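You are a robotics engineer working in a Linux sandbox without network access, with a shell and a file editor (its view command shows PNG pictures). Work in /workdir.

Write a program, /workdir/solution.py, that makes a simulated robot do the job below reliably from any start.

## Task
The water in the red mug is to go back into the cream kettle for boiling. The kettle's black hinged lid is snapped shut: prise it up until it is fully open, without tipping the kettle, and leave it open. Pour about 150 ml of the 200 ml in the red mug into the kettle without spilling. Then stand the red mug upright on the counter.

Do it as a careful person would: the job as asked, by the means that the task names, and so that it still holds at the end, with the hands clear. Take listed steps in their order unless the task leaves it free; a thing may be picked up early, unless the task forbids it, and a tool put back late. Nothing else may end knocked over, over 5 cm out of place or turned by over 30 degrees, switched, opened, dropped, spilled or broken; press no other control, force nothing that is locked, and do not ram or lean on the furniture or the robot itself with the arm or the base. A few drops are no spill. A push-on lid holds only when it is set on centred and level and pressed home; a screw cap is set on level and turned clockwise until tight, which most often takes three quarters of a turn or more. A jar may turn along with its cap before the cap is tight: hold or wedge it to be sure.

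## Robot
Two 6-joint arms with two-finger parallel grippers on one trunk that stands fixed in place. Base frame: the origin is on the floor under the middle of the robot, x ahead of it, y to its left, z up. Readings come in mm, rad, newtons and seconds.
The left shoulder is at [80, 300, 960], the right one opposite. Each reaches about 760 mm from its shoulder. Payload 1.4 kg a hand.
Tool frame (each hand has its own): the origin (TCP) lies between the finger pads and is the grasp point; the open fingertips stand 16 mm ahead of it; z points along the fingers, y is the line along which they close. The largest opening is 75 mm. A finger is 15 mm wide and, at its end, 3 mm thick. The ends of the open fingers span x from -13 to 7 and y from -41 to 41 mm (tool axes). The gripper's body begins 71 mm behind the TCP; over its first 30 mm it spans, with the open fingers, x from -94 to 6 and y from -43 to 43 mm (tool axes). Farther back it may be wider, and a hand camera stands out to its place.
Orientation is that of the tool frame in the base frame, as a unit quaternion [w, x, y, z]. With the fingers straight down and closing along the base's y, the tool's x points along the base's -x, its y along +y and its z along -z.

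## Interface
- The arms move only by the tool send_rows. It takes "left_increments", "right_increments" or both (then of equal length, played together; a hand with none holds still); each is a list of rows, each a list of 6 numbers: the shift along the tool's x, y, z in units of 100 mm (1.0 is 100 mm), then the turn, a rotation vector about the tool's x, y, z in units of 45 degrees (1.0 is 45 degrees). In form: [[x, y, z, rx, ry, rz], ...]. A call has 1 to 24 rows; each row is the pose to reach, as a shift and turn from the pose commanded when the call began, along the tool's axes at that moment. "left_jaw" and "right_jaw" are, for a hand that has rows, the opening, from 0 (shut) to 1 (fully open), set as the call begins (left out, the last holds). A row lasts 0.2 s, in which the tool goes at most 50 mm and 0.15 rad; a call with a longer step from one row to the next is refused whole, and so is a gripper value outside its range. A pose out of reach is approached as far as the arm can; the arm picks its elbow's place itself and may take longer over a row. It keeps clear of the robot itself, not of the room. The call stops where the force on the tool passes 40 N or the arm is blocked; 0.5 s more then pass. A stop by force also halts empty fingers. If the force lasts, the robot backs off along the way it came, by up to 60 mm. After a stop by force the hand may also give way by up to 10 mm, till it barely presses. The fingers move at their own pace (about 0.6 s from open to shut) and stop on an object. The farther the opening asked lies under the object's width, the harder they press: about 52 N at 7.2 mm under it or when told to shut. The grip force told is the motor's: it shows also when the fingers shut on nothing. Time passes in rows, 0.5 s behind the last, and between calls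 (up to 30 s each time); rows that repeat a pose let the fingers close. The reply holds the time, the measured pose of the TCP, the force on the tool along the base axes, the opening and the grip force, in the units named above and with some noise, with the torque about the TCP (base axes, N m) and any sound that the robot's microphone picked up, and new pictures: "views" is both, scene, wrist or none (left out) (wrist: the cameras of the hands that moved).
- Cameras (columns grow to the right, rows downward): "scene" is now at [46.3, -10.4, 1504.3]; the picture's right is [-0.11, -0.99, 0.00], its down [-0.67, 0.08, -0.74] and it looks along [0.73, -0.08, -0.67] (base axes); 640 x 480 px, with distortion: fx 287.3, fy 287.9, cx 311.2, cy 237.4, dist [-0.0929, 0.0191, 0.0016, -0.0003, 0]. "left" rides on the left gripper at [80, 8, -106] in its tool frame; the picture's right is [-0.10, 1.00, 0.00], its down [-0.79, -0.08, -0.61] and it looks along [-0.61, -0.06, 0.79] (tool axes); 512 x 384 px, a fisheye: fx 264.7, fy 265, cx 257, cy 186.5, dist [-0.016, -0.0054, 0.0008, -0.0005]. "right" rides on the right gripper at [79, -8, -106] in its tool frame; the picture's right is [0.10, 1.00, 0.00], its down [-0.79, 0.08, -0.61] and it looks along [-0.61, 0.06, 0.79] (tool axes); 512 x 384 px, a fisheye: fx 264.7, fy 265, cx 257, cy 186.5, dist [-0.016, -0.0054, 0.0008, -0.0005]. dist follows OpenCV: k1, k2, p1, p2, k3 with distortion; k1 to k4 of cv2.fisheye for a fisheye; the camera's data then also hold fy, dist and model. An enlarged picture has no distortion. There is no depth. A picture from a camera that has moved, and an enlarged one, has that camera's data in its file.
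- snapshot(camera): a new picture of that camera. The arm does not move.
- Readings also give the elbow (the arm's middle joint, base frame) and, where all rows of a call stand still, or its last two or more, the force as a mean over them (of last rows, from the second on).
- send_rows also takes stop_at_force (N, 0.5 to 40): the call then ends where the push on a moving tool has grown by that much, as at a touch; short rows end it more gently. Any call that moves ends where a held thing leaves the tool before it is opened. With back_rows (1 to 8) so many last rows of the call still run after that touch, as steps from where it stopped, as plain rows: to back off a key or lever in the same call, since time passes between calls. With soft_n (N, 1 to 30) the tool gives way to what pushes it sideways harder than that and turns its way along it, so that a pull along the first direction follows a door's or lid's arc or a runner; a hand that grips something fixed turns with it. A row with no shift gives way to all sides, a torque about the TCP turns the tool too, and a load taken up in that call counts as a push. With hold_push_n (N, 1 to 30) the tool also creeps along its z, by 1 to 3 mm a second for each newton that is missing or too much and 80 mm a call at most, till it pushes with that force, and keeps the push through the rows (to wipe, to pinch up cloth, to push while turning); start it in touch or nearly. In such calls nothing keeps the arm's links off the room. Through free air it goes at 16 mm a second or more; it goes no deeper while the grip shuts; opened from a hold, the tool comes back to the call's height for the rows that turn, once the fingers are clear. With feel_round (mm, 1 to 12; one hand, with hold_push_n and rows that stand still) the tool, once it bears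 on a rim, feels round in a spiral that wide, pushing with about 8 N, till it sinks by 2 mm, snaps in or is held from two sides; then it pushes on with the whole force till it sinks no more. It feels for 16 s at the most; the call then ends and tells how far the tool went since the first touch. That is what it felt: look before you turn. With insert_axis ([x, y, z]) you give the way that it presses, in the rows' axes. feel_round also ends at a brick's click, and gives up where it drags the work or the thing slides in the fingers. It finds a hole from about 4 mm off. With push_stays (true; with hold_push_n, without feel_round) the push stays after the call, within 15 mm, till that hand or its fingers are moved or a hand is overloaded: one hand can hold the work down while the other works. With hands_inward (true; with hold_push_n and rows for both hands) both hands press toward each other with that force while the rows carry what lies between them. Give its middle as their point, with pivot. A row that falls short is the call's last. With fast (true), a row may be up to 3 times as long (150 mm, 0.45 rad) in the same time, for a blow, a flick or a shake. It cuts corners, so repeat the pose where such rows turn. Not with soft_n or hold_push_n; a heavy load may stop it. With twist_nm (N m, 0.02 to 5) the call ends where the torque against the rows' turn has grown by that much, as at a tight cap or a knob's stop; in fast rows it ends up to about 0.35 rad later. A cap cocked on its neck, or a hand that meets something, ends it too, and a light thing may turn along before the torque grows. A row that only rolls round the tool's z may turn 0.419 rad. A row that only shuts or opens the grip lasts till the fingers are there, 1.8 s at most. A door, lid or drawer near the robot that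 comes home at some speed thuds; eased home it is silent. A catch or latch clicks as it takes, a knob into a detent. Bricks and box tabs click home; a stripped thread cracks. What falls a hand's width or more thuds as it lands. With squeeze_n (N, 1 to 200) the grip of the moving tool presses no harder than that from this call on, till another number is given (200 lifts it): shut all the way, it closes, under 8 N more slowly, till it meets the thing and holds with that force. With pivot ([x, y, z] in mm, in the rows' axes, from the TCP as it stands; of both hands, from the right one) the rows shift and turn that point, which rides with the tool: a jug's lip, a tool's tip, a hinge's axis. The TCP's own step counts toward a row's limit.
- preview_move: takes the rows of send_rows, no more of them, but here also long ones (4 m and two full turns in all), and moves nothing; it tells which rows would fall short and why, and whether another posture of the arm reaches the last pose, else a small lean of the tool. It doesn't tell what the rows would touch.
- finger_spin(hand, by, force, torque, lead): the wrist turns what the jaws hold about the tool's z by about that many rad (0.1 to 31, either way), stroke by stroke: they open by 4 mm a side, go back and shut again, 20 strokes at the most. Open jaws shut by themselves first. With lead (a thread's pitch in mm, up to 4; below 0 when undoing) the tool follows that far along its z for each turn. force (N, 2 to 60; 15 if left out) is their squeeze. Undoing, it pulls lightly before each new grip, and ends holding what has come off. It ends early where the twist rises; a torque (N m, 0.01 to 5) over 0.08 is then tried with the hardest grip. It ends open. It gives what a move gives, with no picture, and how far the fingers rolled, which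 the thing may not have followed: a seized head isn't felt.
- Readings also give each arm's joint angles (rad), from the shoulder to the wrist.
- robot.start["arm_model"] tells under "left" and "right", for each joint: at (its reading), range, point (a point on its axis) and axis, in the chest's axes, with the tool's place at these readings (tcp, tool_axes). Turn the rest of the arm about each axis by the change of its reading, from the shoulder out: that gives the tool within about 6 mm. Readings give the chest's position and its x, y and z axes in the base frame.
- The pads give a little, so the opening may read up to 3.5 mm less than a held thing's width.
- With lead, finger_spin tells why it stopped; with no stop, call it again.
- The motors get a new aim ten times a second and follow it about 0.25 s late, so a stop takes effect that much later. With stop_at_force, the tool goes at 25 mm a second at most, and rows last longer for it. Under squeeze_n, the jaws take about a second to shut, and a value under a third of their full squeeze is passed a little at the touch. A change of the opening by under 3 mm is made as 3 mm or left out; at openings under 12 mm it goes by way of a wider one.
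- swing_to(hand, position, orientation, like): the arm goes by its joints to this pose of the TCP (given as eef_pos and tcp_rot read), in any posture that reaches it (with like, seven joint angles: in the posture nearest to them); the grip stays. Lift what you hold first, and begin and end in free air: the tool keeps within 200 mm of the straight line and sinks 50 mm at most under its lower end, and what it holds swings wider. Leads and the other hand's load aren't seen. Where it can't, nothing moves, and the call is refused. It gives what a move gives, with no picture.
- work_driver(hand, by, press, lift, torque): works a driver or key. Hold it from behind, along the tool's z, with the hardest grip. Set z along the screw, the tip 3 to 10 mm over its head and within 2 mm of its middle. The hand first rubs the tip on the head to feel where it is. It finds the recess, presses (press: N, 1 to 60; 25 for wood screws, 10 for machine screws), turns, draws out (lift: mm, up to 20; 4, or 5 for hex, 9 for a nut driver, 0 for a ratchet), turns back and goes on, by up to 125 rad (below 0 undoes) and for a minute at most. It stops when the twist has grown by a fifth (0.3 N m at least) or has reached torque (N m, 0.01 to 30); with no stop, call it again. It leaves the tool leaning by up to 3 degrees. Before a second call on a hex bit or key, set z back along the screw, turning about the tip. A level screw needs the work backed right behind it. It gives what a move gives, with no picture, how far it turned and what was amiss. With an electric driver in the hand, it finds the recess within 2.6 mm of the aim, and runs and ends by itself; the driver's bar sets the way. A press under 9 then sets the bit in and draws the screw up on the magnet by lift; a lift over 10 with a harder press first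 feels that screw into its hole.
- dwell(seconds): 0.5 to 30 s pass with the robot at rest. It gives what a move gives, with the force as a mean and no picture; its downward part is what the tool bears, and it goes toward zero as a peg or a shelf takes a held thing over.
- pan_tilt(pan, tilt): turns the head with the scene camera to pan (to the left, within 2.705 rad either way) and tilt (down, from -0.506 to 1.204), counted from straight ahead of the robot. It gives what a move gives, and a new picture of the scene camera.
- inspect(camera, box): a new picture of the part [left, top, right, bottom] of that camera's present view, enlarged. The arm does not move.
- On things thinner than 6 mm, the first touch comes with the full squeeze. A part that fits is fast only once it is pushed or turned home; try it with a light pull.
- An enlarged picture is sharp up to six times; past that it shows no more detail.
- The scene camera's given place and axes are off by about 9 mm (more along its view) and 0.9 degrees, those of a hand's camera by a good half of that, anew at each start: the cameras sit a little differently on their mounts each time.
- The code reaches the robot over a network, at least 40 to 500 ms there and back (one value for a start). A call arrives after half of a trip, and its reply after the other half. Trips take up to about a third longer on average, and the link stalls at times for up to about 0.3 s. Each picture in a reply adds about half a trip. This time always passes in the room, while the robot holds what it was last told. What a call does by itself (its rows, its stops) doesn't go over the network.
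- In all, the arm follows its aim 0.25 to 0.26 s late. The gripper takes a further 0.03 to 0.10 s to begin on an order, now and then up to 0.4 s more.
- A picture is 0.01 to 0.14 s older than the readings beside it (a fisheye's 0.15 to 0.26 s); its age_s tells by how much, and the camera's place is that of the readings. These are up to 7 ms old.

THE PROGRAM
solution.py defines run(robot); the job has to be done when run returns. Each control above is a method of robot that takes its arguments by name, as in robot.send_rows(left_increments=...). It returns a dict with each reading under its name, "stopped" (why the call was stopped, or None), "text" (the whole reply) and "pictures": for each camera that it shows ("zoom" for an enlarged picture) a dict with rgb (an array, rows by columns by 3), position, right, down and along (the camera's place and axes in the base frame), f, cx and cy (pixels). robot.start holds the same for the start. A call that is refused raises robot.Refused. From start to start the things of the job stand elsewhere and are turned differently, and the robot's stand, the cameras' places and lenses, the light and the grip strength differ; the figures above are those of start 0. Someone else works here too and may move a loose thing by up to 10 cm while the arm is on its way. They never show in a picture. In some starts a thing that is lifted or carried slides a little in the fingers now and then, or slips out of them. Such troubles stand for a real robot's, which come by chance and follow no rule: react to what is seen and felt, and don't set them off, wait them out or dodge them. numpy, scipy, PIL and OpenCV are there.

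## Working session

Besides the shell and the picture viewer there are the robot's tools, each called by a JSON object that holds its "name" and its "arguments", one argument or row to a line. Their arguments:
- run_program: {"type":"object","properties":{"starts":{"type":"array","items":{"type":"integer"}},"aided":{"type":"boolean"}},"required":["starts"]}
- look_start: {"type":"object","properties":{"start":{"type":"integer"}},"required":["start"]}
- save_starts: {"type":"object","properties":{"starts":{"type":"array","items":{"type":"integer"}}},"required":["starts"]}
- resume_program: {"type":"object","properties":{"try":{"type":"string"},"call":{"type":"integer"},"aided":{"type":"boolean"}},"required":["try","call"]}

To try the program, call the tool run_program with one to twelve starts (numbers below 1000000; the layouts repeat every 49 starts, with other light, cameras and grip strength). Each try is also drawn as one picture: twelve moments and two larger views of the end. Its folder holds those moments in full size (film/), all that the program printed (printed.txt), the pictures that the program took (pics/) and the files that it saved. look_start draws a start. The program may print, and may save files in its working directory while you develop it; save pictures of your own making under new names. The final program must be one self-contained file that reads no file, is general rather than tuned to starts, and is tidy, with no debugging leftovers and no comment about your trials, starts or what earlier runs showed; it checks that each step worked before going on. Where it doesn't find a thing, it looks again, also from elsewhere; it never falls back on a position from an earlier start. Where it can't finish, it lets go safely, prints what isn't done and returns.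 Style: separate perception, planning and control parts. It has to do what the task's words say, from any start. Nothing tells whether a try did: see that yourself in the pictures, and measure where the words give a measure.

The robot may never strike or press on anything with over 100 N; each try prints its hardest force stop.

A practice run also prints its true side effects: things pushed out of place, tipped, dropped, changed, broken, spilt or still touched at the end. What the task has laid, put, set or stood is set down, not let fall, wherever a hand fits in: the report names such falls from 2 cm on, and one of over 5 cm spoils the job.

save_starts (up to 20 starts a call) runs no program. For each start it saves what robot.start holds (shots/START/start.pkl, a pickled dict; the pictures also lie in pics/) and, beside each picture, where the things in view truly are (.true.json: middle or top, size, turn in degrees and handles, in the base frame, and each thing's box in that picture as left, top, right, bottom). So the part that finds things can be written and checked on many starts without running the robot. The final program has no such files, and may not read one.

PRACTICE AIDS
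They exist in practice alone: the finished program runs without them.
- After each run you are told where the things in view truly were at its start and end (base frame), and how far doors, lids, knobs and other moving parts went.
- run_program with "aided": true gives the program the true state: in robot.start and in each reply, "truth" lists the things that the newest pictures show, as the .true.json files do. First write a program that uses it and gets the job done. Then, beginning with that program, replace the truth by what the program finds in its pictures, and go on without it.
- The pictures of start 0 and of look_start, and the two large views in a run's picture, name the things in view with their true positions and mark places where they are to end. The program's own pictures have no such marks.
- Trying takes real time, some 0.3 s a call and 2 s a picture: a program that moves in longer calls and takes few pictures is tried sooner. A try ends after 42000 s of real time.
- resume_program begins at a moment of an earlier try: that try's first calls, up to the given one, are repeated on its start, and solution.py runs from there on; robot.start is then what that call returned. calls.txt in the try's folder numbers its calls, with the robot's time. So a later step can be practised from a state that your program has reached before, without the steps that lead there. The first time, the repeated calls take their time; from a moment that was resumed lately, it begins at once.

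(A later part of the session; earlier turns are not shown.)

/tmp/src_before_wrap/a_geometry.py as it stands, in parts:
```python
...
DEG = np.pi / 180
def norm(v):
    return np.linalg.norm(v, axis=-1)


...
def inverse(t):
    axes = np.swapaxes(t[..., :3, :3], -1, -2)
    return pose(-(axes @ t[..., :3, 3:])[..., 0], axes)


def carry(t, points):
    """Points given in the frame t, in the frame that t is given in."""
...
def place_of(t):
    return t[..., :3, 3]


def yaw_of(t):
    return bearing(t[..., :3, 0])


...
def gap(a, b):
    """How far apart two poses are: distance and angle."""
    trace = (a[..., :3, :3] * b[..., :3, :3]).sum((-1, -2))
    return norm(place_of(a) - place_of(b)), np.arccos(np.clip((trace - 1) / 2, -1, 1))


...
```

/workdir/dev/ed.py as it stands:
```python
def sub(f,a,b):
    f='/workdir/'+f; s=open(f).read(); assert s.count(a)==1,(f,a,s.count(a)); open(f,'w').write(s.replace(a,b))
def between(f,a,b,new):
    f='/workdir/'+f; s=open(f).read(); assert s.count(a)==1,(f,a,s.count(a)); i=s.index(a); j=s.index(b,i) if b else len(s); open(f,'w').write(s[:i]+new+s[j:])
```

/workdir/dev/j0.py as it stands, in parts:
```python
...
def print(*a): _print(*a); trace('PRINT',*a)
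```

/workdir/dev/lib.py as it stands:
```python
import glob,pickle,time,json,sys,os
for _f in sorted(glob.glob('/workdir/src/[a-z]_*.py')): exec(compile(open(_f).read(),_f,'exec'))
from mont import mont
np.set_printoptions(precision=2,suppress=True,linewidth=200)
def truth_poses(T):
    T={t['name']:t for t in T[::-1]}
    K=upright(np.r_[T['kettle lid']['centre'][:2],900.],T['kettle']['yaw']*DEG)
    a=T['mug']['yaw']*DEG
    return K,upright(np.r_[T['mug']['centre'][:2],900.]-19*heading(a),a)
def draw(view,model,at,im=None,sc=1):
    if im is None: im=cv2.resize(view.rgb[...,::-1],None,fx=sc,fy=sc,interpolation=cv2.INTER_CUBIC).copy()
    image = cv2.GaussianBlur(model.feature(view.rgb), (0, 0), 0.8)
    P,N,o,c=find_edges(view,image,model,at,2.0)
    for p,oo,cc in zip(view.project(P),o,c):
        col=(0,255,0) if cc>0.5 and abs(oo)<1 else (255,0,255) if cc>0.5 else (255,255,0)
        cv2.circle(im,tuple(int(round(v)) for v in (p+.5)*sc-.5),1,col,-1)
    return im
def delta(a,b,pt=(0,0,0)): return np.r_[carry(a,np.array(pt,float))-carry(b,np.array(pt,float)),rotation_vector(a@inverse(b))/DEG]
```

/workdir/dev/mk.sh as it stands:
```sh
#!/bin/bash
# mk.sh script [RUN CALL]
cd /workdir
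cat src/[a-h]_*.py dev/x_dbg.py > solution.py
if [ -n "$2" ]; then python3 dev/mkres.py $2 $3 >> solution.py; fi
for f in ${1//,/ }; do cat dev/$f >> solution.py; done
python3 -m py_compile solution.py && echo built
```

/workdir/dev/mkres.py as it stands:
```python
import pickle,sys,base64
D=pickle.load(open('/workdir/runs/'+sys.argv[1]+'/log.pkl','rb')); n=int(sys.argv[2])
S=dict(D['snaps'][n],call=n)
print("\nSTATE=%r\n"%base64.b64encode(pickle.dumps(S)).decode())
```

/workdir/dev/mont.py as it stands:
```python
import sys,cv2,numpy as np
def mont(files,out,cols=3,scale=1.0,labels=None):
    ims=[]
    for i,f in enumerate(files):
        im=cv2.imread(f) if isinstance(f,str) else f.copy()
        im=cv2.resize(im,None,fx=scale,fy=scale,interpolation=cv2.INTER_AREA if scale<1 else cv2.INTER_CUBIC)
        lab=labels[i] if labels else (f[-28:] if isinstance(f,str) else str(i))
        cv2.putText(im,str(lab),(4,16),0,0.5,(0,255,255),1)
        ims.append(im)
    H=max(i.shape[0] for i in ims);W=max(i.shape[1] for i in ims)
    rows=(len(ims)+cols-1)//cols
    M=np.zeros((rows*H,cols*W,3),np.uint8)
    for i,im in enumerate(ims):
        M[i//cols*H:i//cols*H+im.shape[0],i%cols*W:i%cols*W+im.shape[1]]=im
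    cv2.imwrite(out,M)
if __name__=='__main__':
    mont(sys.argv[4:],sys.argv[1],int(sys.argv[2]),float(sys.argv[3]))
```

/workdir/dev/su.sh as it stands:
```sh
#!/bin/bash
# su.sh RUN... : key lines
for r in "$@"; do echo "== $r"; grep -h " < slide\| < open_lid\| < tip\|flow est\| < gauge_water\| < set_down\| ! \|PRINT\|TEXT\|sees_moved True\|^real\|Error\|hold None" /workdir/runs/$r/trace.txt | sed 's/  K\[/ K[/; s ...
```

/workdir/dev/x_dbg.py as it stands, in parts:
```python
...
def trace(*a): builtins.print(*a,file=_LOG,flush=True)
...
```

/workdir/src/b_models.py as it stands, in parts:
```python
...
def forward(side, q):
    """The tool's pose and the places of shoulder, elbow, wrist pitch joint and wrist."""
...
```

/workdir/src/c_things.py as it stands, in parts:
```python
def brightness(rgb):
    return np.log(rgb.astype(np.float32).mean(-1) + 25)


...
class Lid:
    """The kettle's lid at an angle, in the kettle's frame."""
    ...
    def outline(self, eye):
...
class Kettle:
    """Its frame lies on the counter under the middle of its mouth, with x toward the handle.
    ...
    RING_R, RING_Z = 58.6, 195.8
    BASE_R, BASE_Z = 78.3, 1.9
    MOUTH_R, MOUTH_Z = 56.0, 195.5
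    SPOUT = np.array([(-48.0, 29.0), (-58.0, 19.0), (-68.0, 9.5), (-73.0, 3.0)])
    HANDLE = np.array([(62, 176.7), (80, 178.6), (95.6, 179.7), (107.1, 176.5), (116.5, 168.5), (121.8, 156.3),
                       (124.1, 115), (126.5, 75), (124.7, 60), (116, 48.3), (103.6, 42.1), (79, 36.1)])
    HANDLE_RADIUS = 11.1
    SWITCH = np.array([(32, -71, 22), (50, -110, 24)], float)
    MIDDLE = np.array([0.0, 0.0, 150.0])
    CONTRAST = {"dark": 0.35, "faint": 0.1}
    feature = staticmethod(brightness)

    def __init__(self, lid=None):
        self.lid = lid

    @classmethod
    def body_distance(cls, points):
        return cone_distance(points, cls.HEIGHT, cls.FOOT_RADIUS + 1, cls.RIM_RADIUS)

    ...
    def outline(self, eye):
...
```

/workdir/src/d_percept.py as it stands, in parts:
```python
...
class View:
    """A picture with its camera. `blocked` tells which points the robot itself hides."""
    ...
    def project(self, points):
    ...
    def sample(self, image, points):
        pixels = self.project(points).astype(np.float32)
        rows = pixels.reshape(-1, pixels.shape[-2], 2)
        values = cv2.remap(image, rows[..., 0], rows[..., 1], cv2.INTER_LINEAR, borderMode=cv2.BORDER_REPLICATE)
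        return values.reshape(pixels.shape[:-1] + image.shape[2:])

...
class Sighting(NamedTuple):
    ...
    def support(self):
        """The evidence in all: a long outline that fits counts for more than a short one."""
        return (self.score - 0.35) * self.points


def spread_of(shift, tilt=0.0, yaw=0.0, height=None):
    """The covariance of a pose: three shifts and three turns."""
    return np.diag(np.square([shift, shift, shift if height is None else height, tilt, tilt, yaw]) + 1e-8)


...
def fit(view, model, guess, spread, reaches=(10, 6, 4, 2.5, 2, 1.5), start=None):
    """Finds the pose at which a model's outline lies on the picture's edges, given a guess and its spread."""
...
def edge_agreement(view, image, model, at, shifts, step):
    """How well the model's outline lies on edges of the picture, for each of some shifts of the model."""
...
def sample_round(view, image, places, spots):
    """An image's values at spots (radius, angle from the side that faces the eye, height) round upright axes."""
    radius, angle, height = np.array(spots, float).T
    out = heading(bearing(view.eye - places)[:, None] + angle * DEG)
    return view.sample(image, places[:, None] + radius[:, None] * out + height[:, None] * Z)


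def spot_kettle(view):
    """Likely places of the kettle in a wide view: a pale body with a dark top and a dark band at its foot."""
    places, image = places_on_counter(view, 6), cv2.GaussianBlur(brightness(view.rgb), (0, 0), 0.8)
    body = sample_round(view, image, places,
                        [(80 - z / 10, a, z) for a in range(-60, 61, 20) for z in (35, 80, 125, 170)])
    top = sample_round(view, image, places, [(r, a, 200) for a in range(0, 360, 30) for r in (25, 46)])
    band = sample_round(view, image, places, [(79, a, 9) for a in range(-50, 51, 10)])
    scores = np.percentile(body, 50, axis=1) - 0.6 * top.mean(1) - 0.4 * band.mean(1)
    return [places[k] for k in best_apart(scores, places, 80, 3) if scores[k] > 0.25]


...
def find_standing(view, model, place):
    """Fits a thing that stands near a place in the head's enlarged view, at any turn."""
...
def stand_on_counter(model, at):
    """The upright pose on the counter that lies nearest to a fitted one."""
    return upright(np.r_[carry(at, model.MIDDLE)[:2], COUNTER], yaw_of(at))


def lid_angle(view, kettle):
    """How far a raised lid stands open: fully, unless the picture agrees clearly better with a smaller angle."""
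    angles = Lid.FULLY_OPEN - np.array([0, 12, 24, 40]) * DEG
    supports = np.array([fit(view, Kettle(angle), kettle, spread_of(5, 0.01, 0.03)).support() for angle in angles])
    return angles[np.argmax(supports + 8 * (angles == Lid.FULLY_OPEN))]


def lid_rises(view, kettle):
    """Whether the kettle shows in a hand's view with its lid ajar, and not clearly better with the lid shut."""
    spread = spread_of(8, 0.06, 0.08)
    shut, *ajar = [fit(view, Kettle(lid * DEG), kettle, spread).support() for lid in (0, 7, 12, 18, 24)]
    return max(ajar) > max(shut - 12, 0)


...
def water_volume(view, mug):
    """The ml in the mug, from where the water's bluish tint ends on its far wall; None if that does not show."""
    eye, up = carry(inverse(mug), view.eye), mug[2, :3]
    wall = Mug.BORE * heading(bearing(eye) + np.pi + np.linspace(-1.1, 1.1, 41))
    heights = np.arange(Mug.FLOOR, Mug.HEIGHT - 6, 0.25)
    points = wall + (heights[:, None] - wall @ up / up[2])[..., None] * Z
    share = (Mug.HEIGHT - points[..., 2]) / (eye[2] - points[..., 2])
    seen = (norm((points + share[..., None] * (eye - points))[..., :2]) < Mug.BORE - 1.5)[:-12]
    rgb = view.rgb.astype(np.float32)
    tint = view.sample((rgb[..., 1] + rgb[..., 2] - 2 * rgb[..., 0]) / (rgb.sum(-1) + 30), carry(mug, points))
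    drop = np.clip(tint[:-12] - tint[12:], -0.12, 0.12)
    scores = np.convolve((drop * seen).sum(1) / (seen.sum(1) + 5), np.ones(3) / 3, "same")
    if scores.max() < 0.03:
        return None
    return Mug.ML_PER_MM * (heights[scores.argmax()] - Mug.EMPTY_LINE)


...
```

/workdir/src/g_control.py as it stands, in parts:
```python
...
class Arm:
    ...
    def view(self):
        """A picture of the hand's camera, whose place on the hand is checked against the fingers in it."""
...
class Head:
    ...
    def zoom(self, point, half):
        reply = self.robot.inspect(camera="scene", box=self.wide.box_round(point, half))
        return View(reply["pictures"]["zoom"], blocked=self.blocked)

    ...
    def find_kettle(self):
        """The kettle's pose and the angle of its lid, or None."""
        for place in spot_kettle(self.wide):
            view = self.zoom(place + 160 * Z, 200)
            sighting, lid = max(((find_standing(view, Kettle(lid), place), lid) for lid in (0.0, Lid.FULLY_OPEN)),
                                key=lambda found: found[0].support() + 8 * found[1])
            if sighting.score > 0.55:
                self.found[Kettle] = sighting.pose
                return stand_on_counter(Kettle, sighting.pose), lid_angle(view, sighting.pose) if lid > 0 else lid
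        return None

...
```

```bash
cd /workdir; cat runs/047_start202/pics/144_zoom.json | head -c 900; echo; cat > dev/b1.py <<'EOF'
from lib import *
def load(p):
    j=json.load(open(p[:-4]+'.json')); j['rgb']=cv2.imread(p)[...,::-1].copy(); return j
if __name__=='__main__':
    d='/workdir/runs/047_start202/pics/'
    ims=[]
    for sc,zm in (('042','043'),('075','076'),('143','144'),('184','185'),('189','190'),('263','264')):
        wide=View(load(d+sc+'_scene.png')); v=View(load(d+zm+'_zoom.png')); place=spot_kettle(wide)[0]
        r=[find_standing(v,Kettle(l),place) for l in (0.0,Lid.FULLY_OPEN)]
        sup=[round(fit(v,Kettle(a),r[1].pose,spread_of(5,0.01,0.03)).support()) for a in Lid.FULLY_OPEN-np.array([0,12,24,40])*DEG]
        print(zm,place,[(round(x.score,2),round(x.support()),x.points,place_of(x.pose).round(),round(yaw_of(x.pose)/DEG)) for x in r],sup)
        if zm in('144','185'): ims+= [draw(v,Kettle(0.0),r[0].pose),draw(v,Kettle(Lid.FULLY_OPEN),r[1].pose)]
    cv2.imwrite('/workdir/out/b1.png',np.vstack([np.hstack(ims[:2]),np.hstack(ims[2:])]))
EOF
dev/r b1
```

```text
{"position": [40.6, -0.0, 1494.3], "right": [0.0001, -1.0, 0.0], "down": [-0.7512, -0.0001, -0.6601], "along": [0.6601, 0.0, -0.7512], "f": 763.1, "cx": 569.7, "cy": 327.5, "age_s": 0.03}
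043 [514. 198. 900.] [(0.77, 93, 219, array([512., 202., 901.]), -88), (0.66, 82, 263, array([515., 204., 896.]), -87)] [81, 77, 62, 61]
076 [514. 198. 900.] [(0.77, 93, 219, array([512., 202., 901.]), -88), (0.66, 82, 263, array([515., 204., 896.]), -87)] [82, 76, 61, 61]
144 [514. 198. 900.] [(0.77, 93, 219, array([512., 202., 901.]), -88), (0.66, 81, 263, array([515., 204., 896.]), -87)] [79, 77, 62, 62]
185 [514. 192. 900.] [(0.75, 87, 219, array([512., 194., 902.]), -87), (0.66, 82, 265, array([515., 196., 896.]), -86)] [83, 68, 57, 57]
190 [514. 192. 900.] [(0.76, 91, 219, array([512., 194., 901.]), -87), (0.66, 83, 265, array([515., 196., 896.]), -86)] [84, 75, 64, 60]
264 [514. 192. 900.] [(0.77, 91, 219, array([512., 194., 901.]), -87), (0.66, 82, 266, array([516., 196., 896.]), -86)] [80, 76, 61, 60]
```

View /workdir/out/b1.png

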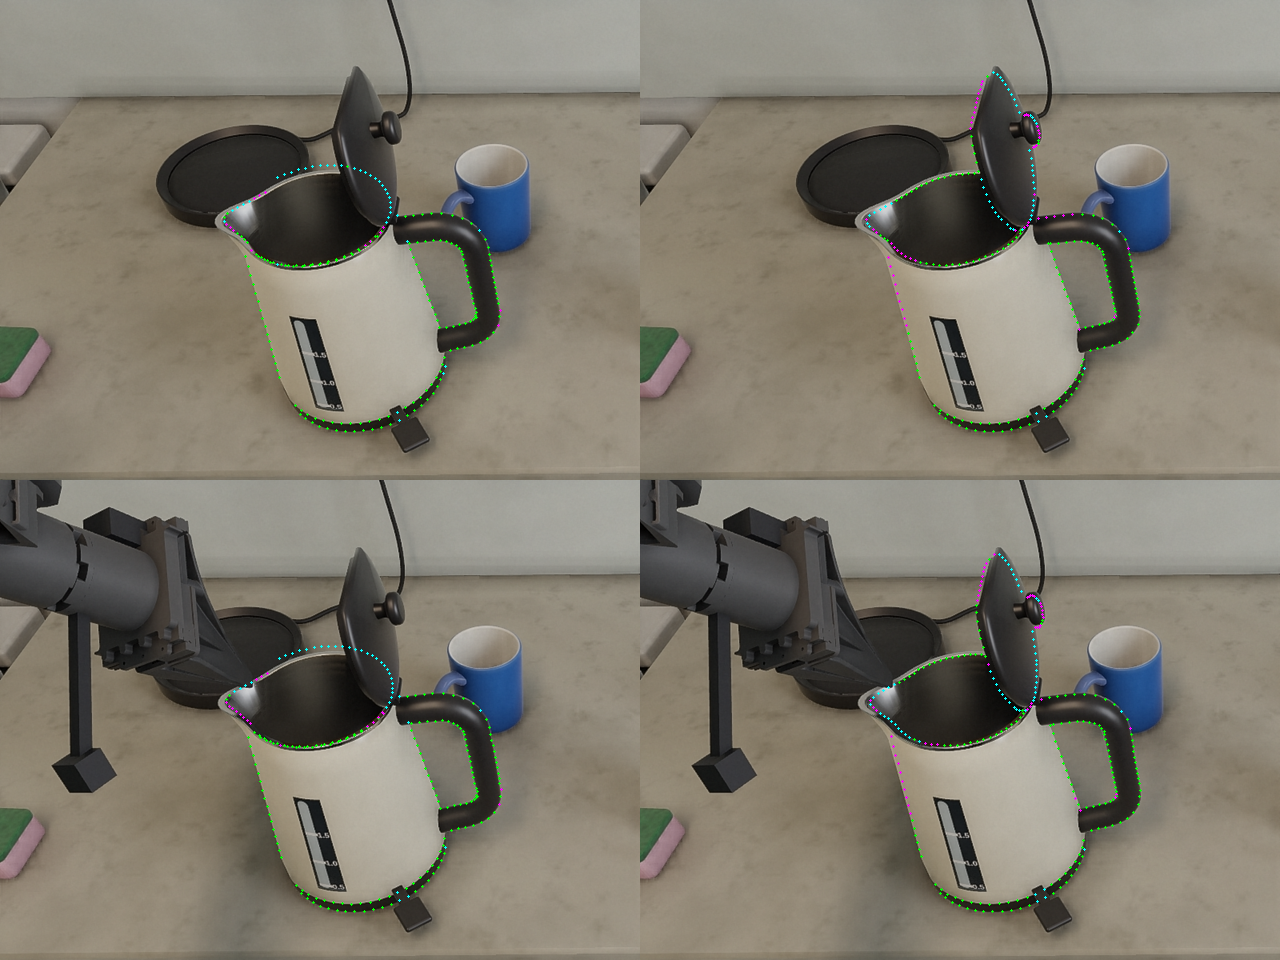

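```bash
cd /workdir; cat > dev/b2.py <<'EOF'
from lib import *
from b1 import load
import re
def pairs(run):
    fs=sorted(glob.glob(run+'/pics/*_scene.png'))
    out=[]
    for f in fs:
        n=int(os.path.basename(f)[:3]); z=f'{run}/pics/{n+1:03d}_zoom.png'
        if n>0 and os.path.exists(z): out.append((f,z))
    return out
runs=sorted(r for r in glob.glob('/workdir/runs/0*_start*') if int(os.path.basename(r)[:3])>=25)
runs=runs[int(sys.argv[1])::2]
D=[]
for r in runs:
    p=pairs(r)
    if len(p)<2: continue
    for tag,(sc,zm) in (('first',p[0]),('last',p[-1])):
        try:
            wide=View(load(sc)); v=View(load(zm)); pl=spot_kettle(wide)
            pl=[x for x in pl if norm(v.project(x+160*Z)-v.size/2)<120]
            if not pl: continue
            res=[find_standing(v,Kettle(l),pl[0]) for l in (0.0,Lid.FULLY_OPEN)]
            D.append(dict(run=os.path.basename(r),tag=tag,zoom=zm,poses=[x.pose for x in res],sup=[x.support() for x in res],score=[x.score for x in res]))
        except Exception as e: print(r,e)
pickle.dump(D,open(f'/workdir/out/b2_{sys.argv[1]}.pkl','wb')); print(len(D))
EOF
ls -d runs/0[2-4]*_start* | wc -l; export OMP_NUM_THREADS=1 OPENBLAS_NUM_THREADS=1; (timeout 570 dev/r b2 0 & timeout 570 dev/r b2 1; wait) 2>&1 | tail
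```

```text
98
64
68
```

```bash
cd /workdir; cat > dev/b3.py <<'EOF'
from lib import *
from b1 import load
D=pickle.load(open('/workdir/out/b2_0.pkl','rb'))+pickle.load(open('/workdir/out/b2_1.pkl','rb'))
D=[d for d in D if max(d['score'])>0.5]
for d in D:
    v=View(load(d['zoom'])); im=brightness(v.rgb); k=int(np.argmax(d['sup']))
    d['m']=d['sup'][1]-d['sup'][0]
    body=fit(v,Kettle(),d['poses'][k],spread_of(5,0.01,0.03)).pose
    d['e']=[]
    for a,p in zip((0.0,Lid.FULLY_OPEN),d['poses']):
        e=edge_agreement(v,im,Lid(a),p,np.zeros((1,3)),4.0)[0]; n=len(Lid(a).outline(carry(inverse(p),v.eye))[0])
        d['e'].append(e/n)
    # darkness of the raised lid's upper part
    p=d['poses'][1]; L=Lid(Lid.FULLY_OPEN)
    pts=np.array([(x,y,200) for x in (-35,-25,-15) for y in (-30,-15,0,15,30)],float)
    top=v.sample(im,carry(p@L.pose,pts)); 
    bod=sample_round(v,im,place_of(p)[None],[(80-z/10,a,z) for a in range(-60,61,20) for z in (35,80,125,170)])
    d['dark']=np.median(bod)-np.percentile(top,75)
for tag in('first','last'):
    S=sorted([d for d in D if d['tag']==tag],key=lambda d:d['m'],reverse=tag=='first')
    print(tag,len(S))
    for d in S[:9]: print('  ',d['run'],'margin',round(d['m']),'lid edges',np.round(d['e'],2),'dark',round(d['dark'],2),'yaw',round(yaw_of(d['poses'][0])/DEG))
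    S=[d for d in S if (d['m']>-20)==(tag=='last')]
    print('  e diff',np.sort([d['e'][1]-d['e'][0] for d in S]).round(2)[[0,1,2,3,-4,-3,-2,-1]],'dark',np.sort([d['dark'] for d in S]).round(2)[[0,1,2,3,-4,-3,-2,-1]])
EOF
dev/r b3
```

```text
first 66
   041_start115 margin 10 lid edges [0.04 0.16] dark 0.86 yaw 83
   043_start115 margin 9 lid edges [0.   0.19] dark 0.88 yaw 83
   042_start115 margin 7 lid edges [0.   0.19] dark 0.88 yaw 83
   046_start146 margin 3 lid edges [0.12 0.22] dark 0.93 yaw -95
   038_start99 margin 0 lid edges [0.21 0.28] dark 1.07 yaw 116
   037_start99 margin -2 lid edges [0.21 0.27] dark 1.07 yaw 116
   034_start68 margin -27 lid edges [ 0.18 -0.17] dark 0.26 yaw 133
   045_start143 margin -32 lid edges [ 0.14 -0.12] dark 0.2 yaw -89
   036_start111 margin -34 lid edges [ 0.21 -0.08] dark 0.26 yaw 103
  e diff [-0.75 -0.74 -0.7  -0.66 -0.26 -0.24 -0.04  0.02] dark [0.02 0.04 0.05 0.05 0.27 0.27 0.28 0.29]
last 64
   047_start202 margin -10 lid edges [0.17 0.21] dark 0.8 yaw -87
   039_start118 margin -5 lid edges [0.23 0.15] dark 1.2 yaw 136
   037_start99 margin -5 lid edges [0.21 0.28] dark 1.07 yaw 116
   036_start111 margin -4 lid edges [0.1  0.16] dark 1.05 yaw 102
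   039_start126 margin -3 lid edges [0.15 0.21] dark 0.73 yaw -77
   036_start101 margin -3 lid edges [0.19 0.13] dark 0.77 yaw 89
   035_start104 margin -1 lid edges [0.12 0.07] dark 0.88 yaw -87
   038_start99 margin 1 lid edges [0.21 0.28] dark 1.08 yaw 116
   047_start209 margin 3 lid edges [0.02 0.23] dark 0.68 yaw 97
  e diff [-0.33 -0.29 -0.28 -0.26  0.54  0.55  0.58  0.79] dark [0.21 0.39 0.48 0.51 1.2  1.28 1.33 1.34]
```

```bash
cd /workdir; cat >> dev/b3.py <<'EOF'
for w in (0,20,30,40,50):
    op=np.sort([d['m']+w*d['dark'] for d in D if d['m']>-20]); sh=np.sort([d['m']+w*d['dark'] for d in D if d['m']<=-20])
    print(w,'open',op[:5].round(),'shut',sh[-5:].round(), len(op),len(sh))
print([(d['run'],d['tag'],round(d['m']),round(d['dark'],2),round(yaw_of(d['poses'][1])/DEG)) for d in D if d['m']>-20 and d['dark']<0.6])
print([(d['run'],d['tag'],round(d['m'])) for d in D if d['m']<=-20 and d['tag']=='last'])
EOF
dev/r b3 | tail -7
```

```text
0 open [-10.  -5.  -5.  -4.  -3.] shut [-35. -34. -34. -32. -27.] 70 60
20 open [ 6. 11. 13. 16. 16.] shut [-31. -29. -28. -28. -22.] 70 60
30 open [14. 19. 20. 23. 25.] shut [-29. -27. -26. -26. -19.] 70 60
40 open [22. 26. 28. 30. 34.] shut [-26. -24. -24. -23. -17.] 70 60
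50 open [31. 33. 36. 37. 38.] shut [-24. -22. -22. -20. -14.] 70 60
[('035_start127', 'last', 25, np.float32(0.39), -147), ('039_start129', 'last', 27, np.float32(0.21), -129), ('045_start131', 'last', 45, np.float32(0.48), -126), ('046_start146', 'last', 29, np.float32(0.51), -151)]
[]
```

```bash
cd /workdir/dev; cat > /tmp/e3.py <<'EOF'
from ed import *
sub('src/c_things.py','''    MIDDLE = np.array([0.0, 0.0, 150.0])
    CONTRAST = {"dark": 0.35, "faint": 0.1}
''','''    PALE_SPOTS = [(80 - z / 10, a, z) for a in range(-60, 61, 20) for z in (35, 80, 125, 170)]  # radius, angle, height
    MIDDLE = np.array([0.0, 0.0, 150.0])
    CONTRAST = {"dark": 0.35, "faint": 0.1}
''')
sub('src/d_percept.py','''    body = sample_round(view, image, places,
                        [(80 - z / 10, a, z) for a in range(-60, 61, 20) for z in (35, 80, 125, 170)])
''','''    body = sample_round(view, image, places, Kettle.PALE_SPOTS)
''')
sub('src/d_percept.py','''def lid_rises(view, kettle):
''','''def lid_darkness(view, kettle):
    """How much darker than the kettle's body the picture is where the upper part of the open lid would be."""
    image, spots = brightness(view.rgb), [(x, y, 200) for x in (-35, -25, -15) for y in range(-30, 31, 15)]
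    lid = view.sample(image, carry(kettle @ Lid(Lid.FULLY_OPEN).pose, spots))
    return np.median(sample_round(view, image, place_of(kettle)[None], Kettle.PALE_SPOTS)) - np.percentile(lid, 75)


def find_kettle_and_lid(view, place):
    """Fits the kettle near a place in the head's enlarged view. Gives the sighting and the angle of the lid."""
    shut, raised = (find_standing(view, Kettle(lid), place) for lid in (0.0, Lid.FULLY_OPEN))
    # Over the dark mouth a raised lid shows few edges, so its dark face counts as well.
    if raised.support() + 40 * np.clip(lid_darkness(view, raised.pose), 0, 0.7) < shut.support() + 3:
        return shut, 0.0
    return raised, lid_angle(view, raised.pose)


def lid_rises(view, kettle):
''')
between('src/g_control.py','''            view = self.zoom(place + 160 * Z, 200)
''','''        return None

    def find_mug''','''            sighting, lid = find_kettle_and_lid(self.zoom(place + 160 * Z, 200), place)
            if sighting.score > 0.55:
                self.found[Kettle] = sighting.pose
                return stand_on_counter(Kettle, sighting.pose), lid
''')
EOF
PYTHONPATH=. python3 /tmp/e3.py; cd ..; cat > dev/b4.py <<'EOF'
from lib import *
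from b1 import load
D=pickle.load(open('/workdir/out/b2_0.pkl','rb'))+pickle.load(open('/workdir/out/b2_1.pkl','rb'))
op,sh,ang=[],[],[]
for d in D:
    if max(d['score'])<=0.5: continue
    v=View(load(d['zoom'])); m=d['sup'][1]-d['sup'][0]
    x=m+40*np.clip(lid_darkness(v,d['poses'][1]),0,.7)-3
    (op if m>-20 else sh).append(x)
    if m>-20: ang.append((round(lid_angle(v,d['poses'][1])/DEG),round(d['score'][1],2)))
print(np.sort(op)[:5],np.sort(sh)[-5:],set(a for a,_ in ang),sorted(s for _,s in ang)[:8])
EOF
dev/r b4; cat dev/j1.py; sed -n 1,60p dev/x_dbg.py | cut -c1-220
```

```text
[15.46 20.21 20.48 20.98 21.94] [-29.37 -27.38 -27.22 -26.04 -19.84] {82} [0.66, 0.67, 0.67, 0.67, 0.68, 0.68, 0.68, 0.68]
run=guarded(run)


import pickle,builtins,base64,traceback,time as _time
np.set_printoptions(precision=1,suppress=True,linewidth=220)
_LOG=open('trace.txt','w'); LOG=[]; TRUTH={}; LAST={}; CALLS=[]; SENT=[]; SNAPS={}; JOB=[]; BASE=[0]
def trace(*a): builtins.print(*a,file=_LOG,flush=True)
def delta(a,b,pt=(0,0,0)): return np.r_[carry(a,np.array(pt,float))-carry(b,np.array(pt,float)),rotation_vector(a@inverse(b))/DEG]
def ncall(): return BASE[0]+len(CALLS)
def _take(rep):
    if 'clock' in rep and 'left_width' in rep: LAST.update(rep)
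    for t in rep.get('truth',[])[::-1]:
        if t['name']=='mug' and t['centre'][0]>600 and t['yaw'] in (38,136) and t['tilt']==0 and t['centre'][0]%5==0: continue
        TRUTH[t['name']]=t
    extra=[l for l in rep.get('text','').split('\n') if not l.startswith(('left_','right_','clock','chest','head','left joints','right joints','stops so far')) and 'picture' not in l and 'stops so far' not in l]
    if extra and 'left_width' in rep: trace('   TEXT',rep.get('clock'),[e[:220] for e in extra])
    return rep
class Spy:
    def __init__(s,r): s._r=r; s.start=_take(r.start); s.Refused=r.Refused
    def __getattr__(s,n):
        f=getattr(s._r,n)
        def g(**k):
            t=_time.time(); r=f(**k); CALLS.append((n,r.get('clock'),_time.time()-t,len(r.get('pictures') or ()))); return _take(r)
        return g
def trueK(): t=TRUTH['kettle']; return upright(np.r_[t['centre'][:2],900.]-28.5*heading(t['yaw']*DEG),t['yaw']*DEG)
def trueM(): a=TRUTH['mug']['yaw']*DEG; return upright(np.r_[TRUTH['mug']['centre'][:2],900.]-19*heading(a),a)
def _keep(tag,view,**k): LOG.append(dict(tag=tag,rgb=view.rgb,view={k:v for k,v in view.__dict__.items() if k not in('rgb','blocked')},truth=dict(TRUTH),clock=LAST.get('clock'),**k))
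_search=search
def search(view,model,guess,spread,span):
    r=_search(view,model,guess,spread,span)
    trace('   look',type(model).__name__,round(r.score,2),'span',round(span),'off',delta(r.pose,guess,model.MIDDLE))
    LOG.append(dict(rgb=view.rgb,view={k:v for k,v in view.__dict__.items() if k not in('rgb','blocked')},model=type(model).__name__,lid=getattr(model,'lid',0),guess=guess,found=r.pose,score=r.score,truth=dict(TRUTH),clo
    return r
def _plain(v): return ('__nt__',type(v).__name__,[_plain(x) for x in v]) if hasattr(v,'_fields') else ('__po__',v.side,v.__dict__) if isinstance(v,Posture) else v
def _mkpo(v): p=Posture(v[1]); p.__dict__.update(v[2]); return p
def _unplain(v): return _mkpo(v) if isinstance(v,tuple) and len(v)==3 and isinstance(v[0],str) and v[0]=='__po__' else globals()[v[1]](*[_unplain(x) for x in v[2]]) if isinstance(v,tuple) and len(v)==3 and isinstance(v[0
def snap(job):
    return deepcopy(dict(job={k:_plain(v) for k,v in job.__dict__.items() if k not in('arms','postures','head','setbacks')},found={k.__name__:v for k,v in job.head.found.items()},
        arms={s:dict({k:_plain(v) for k,v in a.__dict__.items() if k not in('robot','posture')},_posture=a.posture.__dict__) for s,a in job.arms.items()}))
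def restore(job,b64):
    S=pickle.loads(base64.b64decode(b64)); BASE[0]=S['call']
    for k,v in S['job'].items(): setattr(job,k,_unplain(v))
    job.head.found={globals()[k]:v for k,v in S.get('found',{}).items()}
    for s,d in S['arms'].items():
        job.arms[s].posture.__dict__.update(d.pop('_posture'))
        for k,v in d.items():
            if k not in('q','read','width'): setattr(job.arms[s],k,_unplain(v))
    return job
_init=Job.__init__
def _ji(s,r): _init(s,r); JOB[:]=[s]
Job.__init__=_ji
_send=Arm.send
def send(s,*a,**k):
    try: r=_send(s,*a,**k)
    finally:
        if JOB: SNAPS[ncall()]=snap(JOB[0])
    SENT.append(dict(side=s.side,q=s.q,cmd=s.command,aim=s.aim,F=r[s.side+'_force'],M=r[s.side+'_moment'],load=(s.weight,s.load_middle),raw=r[s.side+'_joint angles'],state=s.posture.state,call=ncall(),clock=r['clock'],wi
Arm.send=send
def save(): pickle.dump(dict(looks=LOG,sent=SENT,snaps=SNAPS,calls=CALLS),open('log.pkl','wb'))
def _truth():
    out=''
```

```bash
cd /workdir; cat > dev/b5.py <<'EOF'
from lib import *
rows=[]
for r in sorted(glob.glob('/workdir/runs/0[3-9]*_start*')):
    if os.path.basename(r)[:3]<sys.argv[1] or not os.path.exists(r+'/log.pkl'): continue
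    try: S=pickle.load(open(r+'/log.pkl','rb'))['sent']
    except Exception as e: continue
    g=[(gap(forward(s['side'],s['cmd'])[0],forward(s['side'],s['q'])[0]),s['call']) for s in S if s['load'][0]>4]
    if g:
        (d,a),c=max(g,key=lambda x:x[0][0]); rows.append((round(d),round(a/DEG),os.path.basename(r),c,'blocked' in open(r+'/trace.txt').read()))
rows.sort(reverse=True); print(len(rows)); print(rows[:14]); print([r for r in rows if r[-1]]); print([r[0] for r in rows])
EOF
dev/r b5 034; grep -l "was blocked" runs/*/trace.txt runs/*/printed.txt 2>/dev/null | tr '\n' ' '; dev/mk.sh j0.py,j1.py
```

```text
47
[(61, 11, '036_start112', 95, False), (59, 10, '039_start128', 170, False), (58, 10, '045_start137', 108, False), (57, 10, '045_start133', 115, False), (57, 10, '039_start116', 101, False), (56, 10, '045_start146', 117, False), (56, 10, '045_start142', 135, False), (56, 10, '045_start140', 149, False), (56, 10, '045_start131', 100, False), (56, 10, '039_start114', 84, False), (56, 10, '036_start123', 111, False), (55, 10, '045_start132', 121, False), (55, 10, '036_start109', 93, False), (54, 10, '045_start144', 84, False)]
[]
[61, 59, 58, 57, 57, 56, 56, 56, 56, 56, 56, 55, 55, 54, 54, 54, 53, 53, 52, 52, 52, 52, 51, 51, 51, 50, 50, 50, 49, 49, 49, 48, 48, 48, 47, 45, 45, 44, 44, 42, 42, 41, 41, 41, 40, 36, 34]
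runs/015_start6/trace.txt runs/020_start12/trace.txt runs/025_start47/trace.txt runs/026_start47/trace.txt runs/030_start47/trace.txt runs/031_start47/trace.txt runs/020_start12/printed.txt runs/025_start47/printed.txt runs/047_start202/printed.txt built
```

{"name": "run_program", "arguments": {
  "starts": [202],
  "aided": true
}}

```text
start 202: the program ran to its end; ended at 582 s after 305 calls; force stops 0; side effects: none; picture: runs/048_start202/film.png
truly, at the start (base frame, mm): kettle lid middle [498.0, 212.0, 1099.0], turned to -0.0 degrees (shut 0.0, open 82.0); mug middle [507.0, -141.0, 947.0], turned -66.0 degrees; kettle middle [499.0, 184.0, 998.0], turned -87.0 degrees; tea counter top [560.0, 50.0, 900.0], turned -90.0 degrees; kettle switch middle [404.0, 154.0, 922.0], turned to -0.0 degrees (shut 0.0, open 14.0); sponge middle [500.0, 580.0, 916.0]; mug middle [687.0, -220.0, 947.0], turned 38.0 degrees; parts carton middle [548.0, -294.0, 533.0], turned -93.0 degrees; left tea cupboard door middle [395.0, 445.0, 477.0], turned to 0.0 degrees (shut 0.0, open 100.0); mug middle [687.0, 100.0, 947.0], turned 136.0 degrees
truly, at the end (base frame, mm): kettle lid middle [503.0, 155.0, 1156.0], turned to 82.0 degrees (shut 0.0, open 82.0); mug middle [520.0, -152.0, 947.0], turned 156.0 degrees; kettle middle [502.0, 177.0, 998.0], turned -88.0 degrees; tea counter top [560.0, 50.0, 900.0], turned -90.0 degrees; sponge middle [500.0, 580.0, 916.0]; kettle switch middle [406.0, 150.0, 922.0], turned to 0.0 degrees (shut 0.0, open 14.0)
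truly, parts that move: kettle lid turns from 0 (shut) to 82 (open) degrees: -0 at the start, -0 to 82 on the way, 82 at the end; kettle switch turns from 0 (shut) to 14 (open) degrees: -0 at the start, -0 to -0 on the way, 0 at the end; left tea cupboard door turns from 0 (shut) to 100 (open) degrees: 0 at the start, 0 to 0 on the way, 0 at the end
Trouble: the mug has slid in the fingers.
Trouble: the left arm was stopped: stopped in row 11 (left hand): the arm was blocked; the commanded pose is now the measured one.
Trouble: the left arm was stopped: stopped in row 6 (left hand): the arm was blocked; the commanded pose is now the measured one.
Trouble: the left arm was stopped: stopped in row 2 (left hand): the arm was blocked; the commanded pose is now the measured one.
Done: the lid is open, the mug stands, and 150 ml were poured, going by the level in the mug.
```

```bash
cd /workdir; W=210 dev/su.sh 048_start202 | head -50; grep -n "hold \[" runs/048_start202/trace.txt | cut -c1-170 | head -24
```

```text
== 048_start202
60s #32 < open_lid left askew 15 face -1 steep 66 K[501. 205.] y-88.0 t0 lid 82.0 M[507, -141, 947] y-66.0 t0
115s #59 < slide right goal [ 517. -131.] -175 open 26 pitch 33 left [-1.8  0.2 -7.5 -0.1  1.6  0.2] K[501. 205.] y-88.0 t0 lid 82.0 M[510, -124, 951] y171.0 t8
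175s #94 ! pour_mug Trouble('the mug has slid in the fingers') K[501. 205.] y-88.0 t0 lid 82.0 M[503, -127, 969] y172.0 t33
PRINT Trouble: the mug has slid in the fingers.
201s #105 < set_down 2.8 [ 2.5 -3.5  2.8 -3.1 -2.6  0.4] K[501. 205.] y-88.0 t0 lid 82.0 M[515, -141, 960] y169.0 t17
   TEXT 262.4 ['stopped in row 11 (left hand): the arm was blocked; the commanded pose is now the measured one']
263s #140 ! pour_mug Trouble('the left arm was stopped: stopped in row 11 (left hand): the arm was blocked; the commanded pose is now the measured one') K[501. 205.] y-88.0 t0 lid 82.0 M[494, -128, 978] y157.0 
PRINT Trouble: the left arm was stopped: stopped in row 11 (left hand): the arm was blocked; the commanded pose is now the measured one.
282s #149 < set_down -0.8 [ 0.8 -1.7 -0.8 -0.9 -0.2 -0.2] K[501. 205.] y-88.0 t0 lid 82.0 M[509, -140, 948] y158.0 t1
   TEXT 338.4 ['stopped in row 6 (left hand): the arm was blocked; the commanded pose is now the measured one']
339s #182 ! pour_mug Trouble('the left arm was stopped: stopped in row 6 (left hand): the arm was blocked; the commanded pose is now the measured one') K[501. 205.] y-88.0 t0 lid 82.0 M[511, -144, 948] y156.0 t
PRINT Trouble: the left arm was stopped: stopped in row 6 (left hand): the arm was blocked; the commanded pose is now the measured one.
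365s #193 < set_down -1.5 [ 1.1 -2.7 -1.5 -0.9 -0.4 -0. ] K[501. 205.] y-88.0 t0 lid 82.0 M[512, -145, 948] y157.0 t1
   TEXT 424.5 ['stopped in row 2 (left hand): the arm was blocked; the commanded pose is now the measured one']
425s #228 ! pour_mug Trouble('the left arm was stopped: stopped in row 2 (left hand): the arm was blocked; the commanded pose is now the measured one') K[501. 205.] y-88.0 t0 lid 82.0 M[500, -133, 979] y156.0 t
PRINT Trouble: the left arm was stopped: stopped in row 2 (left hand): the arm was blocked; the commanded pose is now the measured one.
443s #236 < set_down -0.9 [ 0.5 -1.7 -0.9 -1.  -0.2 -0. ] K[501. 205.] y-88.0 t0 lid 82.0 M[514, -147, 948] y156.0 t1
   flow est tilt 74.0 lag [ 0.5 -2.2 -3.1 -0.2  0.4 -0.3] K[501. 205.] y-88.0 t0 lid 82.0 M[484, 264, 1175] y177.0 t75
535s #285 < tip left [   0. -105.   10.   12.] 38.0->74.1 K[501. 205.] y-88.0 t0 lid 82.0 M[478, 284, 1185] y171.0 t42
546s #290 < gauge_water 49.4 True K[501. 205.] y-88.0 t0 lid 82.0 M[342, 176, 1020] y98.0 t4
561s #297 < set_down 2.1 [ 1.7 -2.4  2.1 -1.3 -1.   0.2] K[501. 205.] y-88.0 t0 lid 82.0 M[520, -153, 949] y156.0 t2
PRINT Done: the lid is open, the mug stands, and 150 ml were poured, going by the level in the mug.
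real 1579 calls 305 in calls 1465
47:   hold [ 8.2 -0.2 24.5  4.3 29.5  0.2] w 14.2 tilt 29.9 lag [ 3.4  0.9 -1.6 -0.3 -0.5  0.9] true 33
56:   hold [ 8.4  0.1 22.8  4.  30.9  0. ] w 14.2 tilt 18.7 lag [ 0.9 -0.5 -8.2  0.3  0.2 -0.3] true 20
82:   hold [ 2.7 -0.9  1.3  0.2 -1.6  0.4] w 12.2 tilt 2.1 lag [ 2.1 -0.1  7.6 -1.  -0.9  0.1] true 0
110:   hold [ 3.9 -0.9  1.3  0.3 -2.2  0.5] w 12.2 tilt 2.0 lag [ 2.3 -2.  -0.1 -0.3 -0.6  0.1] true 0
137:   hold [ 3.6 -0.7  1.6  0.5 -1.6  0.1] w 12.5 tilt 1.4 lag [ 0.3  0.5  1.7 -0.4 -0.4  0.2] true 1
157:   hold [ 4.  -0.6 -0.3  0.2 -2.3  0.3] w 12.2 tilt 2.5 lag [ 1.1 -1.   6.9 -0.7 -0.7 -0. ] true 0
163:   hold [ 3.  -0.4 -0.1  0.3 -1.1  0.6] w 12.2 tilt 1.1 lag [ 2.   2.2 -0.1  0.3 -0.2  0.3] true 3
166:   hold [ 3.1 -1.  -0.   0.1 -1.4  0.5] w 12.2 tilt 24.9 lag [ 1.  -0.1  1.8  0.1 -0.7  0.3] true 25
169:   hold [ 2.4 -1.1 -0.6  0.  -1.2  0.6] w 12.2 tilt 37.4 lag [ 0.  -0.5  2.7 -0.5 -0.9  0.1] true 38
176:   hold [ 3.4 -0.5  0.7  0.2  2.2  1.3] w 12.0 tilt 3.6 lag [ 1.1  0.7 -0.5  0.2 -0.5  0. ] true 4
184:   hold [ 2.7 -0.1  0.3  0.   2.4  1.6] w 12.0 tilt 0.8 lag [-0.7 -0.9  6.3 -0.7 -0.3 -0.1] true 3
```

```bash
cd /workdir; cat > dev/b6.py <<'EOF'
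from lib import *
S=pickle.load(open(sys.argv[1]+'/log.pkl','rb'))['sent']
lo,hi=int(sys.argv[2]),int(sys.argv[3])
for s in S:
    if s['load'][0]>3 and lo<=s['call']<=hi:
        c,m=forward(s['side'],s['cmd'])[0],forward(s['side'],s['q'])[0]; d,a=gap(c,m)
        print(s['call'],round(s['clock']),'gap',round(d),round(a/DEG,1),'cmd-q',((s['cmd']-s['q'])/DEG).round(1),'aim-q',((s['aim']-s['q'])/DEG).round(1),'q',(s['q']/DEG).round(),'w',round(s['load'][0],1))
EOF
dev/r b6 runs/048_start202 0 400 | cut -c1-190 | awk '$4>48' | head -50
```

```text
98 191 gap 50 8.9 cmd-q [-0.  -1.7 -2.  -5.1  1.8  0.1] aim-q [-0.2 -0.5 -0.7  0.8  0.5 -0.1] q [-57.  31.  78.   3.  41. -22.] w 5.0
99 192 gap 50 8.8 cmd-q [ 0.  -1.7 -2.1 -4.8  1.7 -0. ] aim-q [-0.1 -0.5 -0.8  1.1  0.4 -0.2] q [-57.  31.  78.   3.  42. -22.] w 5.0
225 420 gap 50 8.8 cmd-q [ 0.1 -1.6 -1.7 -5.4  0.9  0.1] aim-q [-0.2  0.2 -0.7  1.7  0.  -0.1] q [-53.  37.  74.  11.  25. -16.] w 5.0
233 437 gap 49 9.0 cmd-q [-0.  -1.4 -1.9 -5.5  1.4 -0.1] aim-q [-0.1  0.4 -0.6  0.4  0.3  0.2] q [-53.  37.  68.  20.  24. -17.] w 5.0
268 498 gap 49 8.9 cmd-q [ 0.1 -1.5 -1.6 -5.8  1.  -0.1] aim-q [ 0.   0.1  0.1  0.  -0.3 -0.3] q [-53.  39.  70.  16.  24. -16.] w 5.0
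```

```bash
cd /workdir; dev/r b6 runs/048_start202 130 146 | cut -c1-170; echo; dev/r b6 runs/048_start202 172 186 | cut -c1-170; echo; dev/r b6 runs/048_start202 220 232 | cut -c1-170; echo;  dev/r b6 runs/048_start202 262 284 | cut -c1-170; sed -n '136,141p;178,183p;223,229p' runs/048_start202/calls.txt | tr '\n' ';'
```

```text
138 259 gap 48 8.6 cmd-q [-0.  -1.3 -1.9 -5.3  1.1 -0.1] aim-q [-0.1  0.4 -0.5  0.8 -0.3 -0.2] q [-54.  36.  77.  11.  27. -18.] w 5.0
143 272 gap 40 7.8 cmd-q [ 0.  -1.1 -1.4 -5.   1.8 -0.1] aim-q [-0.1  0.7 -0.2  0.9  0.  -0.1] q [-54.  34.  66.  23.  27. -18.] w 5.0
144 273 gap 41 7.8 cmd-q [-0.  -1.  -1.5 -4.9  1.8 -0.1] aim-q [-0.2  0.7 -0.3  1.   0.  -0.1] q [-54.  34.  66.  23.  27. -17.] w 5.0
145 275 gap 44 8.3 cmd-q [ 0.1 -1.6 -1.2 -5.4  1.4 -0.1] aim-q [-0.1  0.2  0.1  0.4  0.2  0.2] q [-54.  36.  70.  19.  26. -18.] w 5.0
146 277 gap 44 8.1 cmd-q [ 0.1 -1.6 -0.9 -5.5  1.4  0.2] aim-q [ 0.  -0.   0.2  0.   0.1  0.4] q [-54.  36.  70.  19.  26. -18.] w 5.0

186 354 gap 47 8.3 cmd-q [-0.1 -2.1 -1.1 -5.1  1.4  0.2] aim-q [-0.  -0.4  0.1  0.9 -0.3 -0. ] q [-54.  36.  63.  25.  26. -17.] w 5.0

225 420 gap 50 8.8 cmd-q [ 0.1 -1.6 -1.7 -5.4  0.9  0.1] aim-q [-0.2  0.2 -0.7  1.7  0.  -0.1] q [-53.  37.  74.  11.  25. -16.] w 5.0
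226 423 gap 48 8.4 cmd-q [ 0.1 -1.9 -1.6 -4.8  1.2 -0. ] aim-q [-0.2 -0.1 -0.6  1.7  0.3 -0.2] q [-53.  37.  59.  27.  24. -16.] w 5.0
231 434 gap 47 8.5 cmd-q [ 0.2 -1.3 -2.  -5.   1.6 -0. ] aim-q [ 0.1  0.5 -0.8  1.  -0.1 -0. ] q [-53.  36.  63.  24.  25. -16.] w 5.0
232 435 gap 48 8.5 cmd-q [ 0.1 -1.2 -2.2 -5.   1.5  0. ] aim-q [ 0.   0.5 -0.9  1.  -0.2  0.1] q [-53.  36.  63.  24.  25. -16.] w 5.0

268 498 gap 49 8.9 cmd-q [ 0.1 -1.5 -1.6 -5.8  1.  -0.1] aim-q [ 0.   0.1  0.1  0.  -0.3 -0.3] q [-53.  39.  70.  16.  24. -16.] w 5.0
269 501 gap 43 8.1 cmd-q [ 0.1 -1.1 -1.5 -5.4  1.2  0.1] aim-q [ 0.   0.4  0.2  0.5 -0.1 -0.1] q [-53.  39.  54.  31.  24. -16.] w 5.0
270 502 gap 43 8.1 cmd-q [ 0.1 -1.1 -1.5 -5.4  1.2  0.1] aim-q [ 0.   0.4  0.2  0.5 -0.1 -0.1] q [-53.  39.  54.  31.  24. -16.] w 5.0
273 512 gap 35 7.8 cmd-q [ 0.1 -0.9 -1.6 -4.8 -2.1  0.3] aim-q [-0.  -0.2 -0.1  0.6 -0.3 -0. ] q [ 25.  -5.  86.  46. -27.  28.] w 5.0
275 513 gap 35 7.9 cmd-q [ 0.1 -1.  -1.5 -5.  -2.1  0.3] aim-q [-0.  -0.2  0.   0.5 -0.3  0. ] q [ 25.  -5.  86.  46. -27.  28.] w 5.0
276 516 gap 34 7.6 cmd-q [-0.  -1.2 -1.1 -5.  -2.2 -0. ] aim-q [-0.1 -0.4  0.4  0.4 -0.1 -0.3] q [ 27.  -5.  90.  41. -33.  30.] w 5.0
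277 517 gap 32 7.3 cmd-q [ 0.1 -1.  -1.1 -4.9 -2.5 -0. ] aim-q [ 0.1  0.   0.2  0.2 -0.3 -0.1] q [ 27.  -6.  91.  41. -32.  30.] w 5.0
278 520 gap 38 8.0 cmd-q [-0.  -0.8 -1.7 -5.5  0.   0.4] aim-q [ 0.2  0.3 -0.4  0.8 -0.5  0.3] q [ 4. -9. 83. 47.  1. 33.] w 5.0
279 521 gap 38 8.0 cmd-q [-0.  -0.8 -1.8 -5.4  0.   0.5] aim-q [ 0.3  0.3 -0.4  0.8 -0.5  0.3] q [ 4. -9. 83. 47.  1. 33.] w 5.0
280 524 gap 38 8.2 cmd-q [ 0.  -0.9 -1.5 -5.9  0.4  0.2] aim-q [ 0.3  0.2 -0.1  0.4 -0.4  0.5] q [ -0. -11.  86.  46.   6.  30.] w 5.0
281 526 gap 30 7.0 cmd-q [-0.2 -0.6 -1.5 -4.8  2.   0.5] aim-q [ 0.   0.4 -0.3  0.7  0.   0.3] q [-17.  -6.  76.  52.  27.  31.] w 5.0
282 527 gap 30 7.0 cmd-q [-0.2 -0.6 -1.5 -4.8  2.   0.5] aim-q [ 0.   0.4 -0.3  0.7  0.   0.3] q [-17.  -6.  76.  52.  27.  31.] w 5.0
283 529 gap 33 7.8 cmd-q [-0.  -1.2 -1.2 -5.3  2.1  0.4] aim-q [-0.  -0.2  0.1  0.3  0.1  0.2] q [-16.  -6.  78.  51.  26.  31.] w 5.0
284 532 gap 19 5.0 cmd-q [-0.1 -0.8 -0.7 -3.2  2.9  0.7] aim-q [ 0.2 -0.3 -0.  -0.4  0.3  0.4] q [-32.  -3.  89.  39.  59.  52.] w 3.5
136 256.1 s send_rows;137 257.1 s send_rows;138 259.1 s send_rows;139 262.4 s send_rows;140 263.2 s swing_to;141 264.3 s pan_tilt;178 332.9 s send_rows;179 334.9 s send_rows;180 335.9 s send_rows;181 338.4 s send_rows;182 339.2 s swing_to;183 340.3 s pan_tilt;223 417.1 s send_rows;224 418.1 s send_rows;225 420.2 s send_rows;226 422.9 s send_rows;227 424.5 s send_rows;228 425.3 s swing_to;229 426.4 s pan_tilt;
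```

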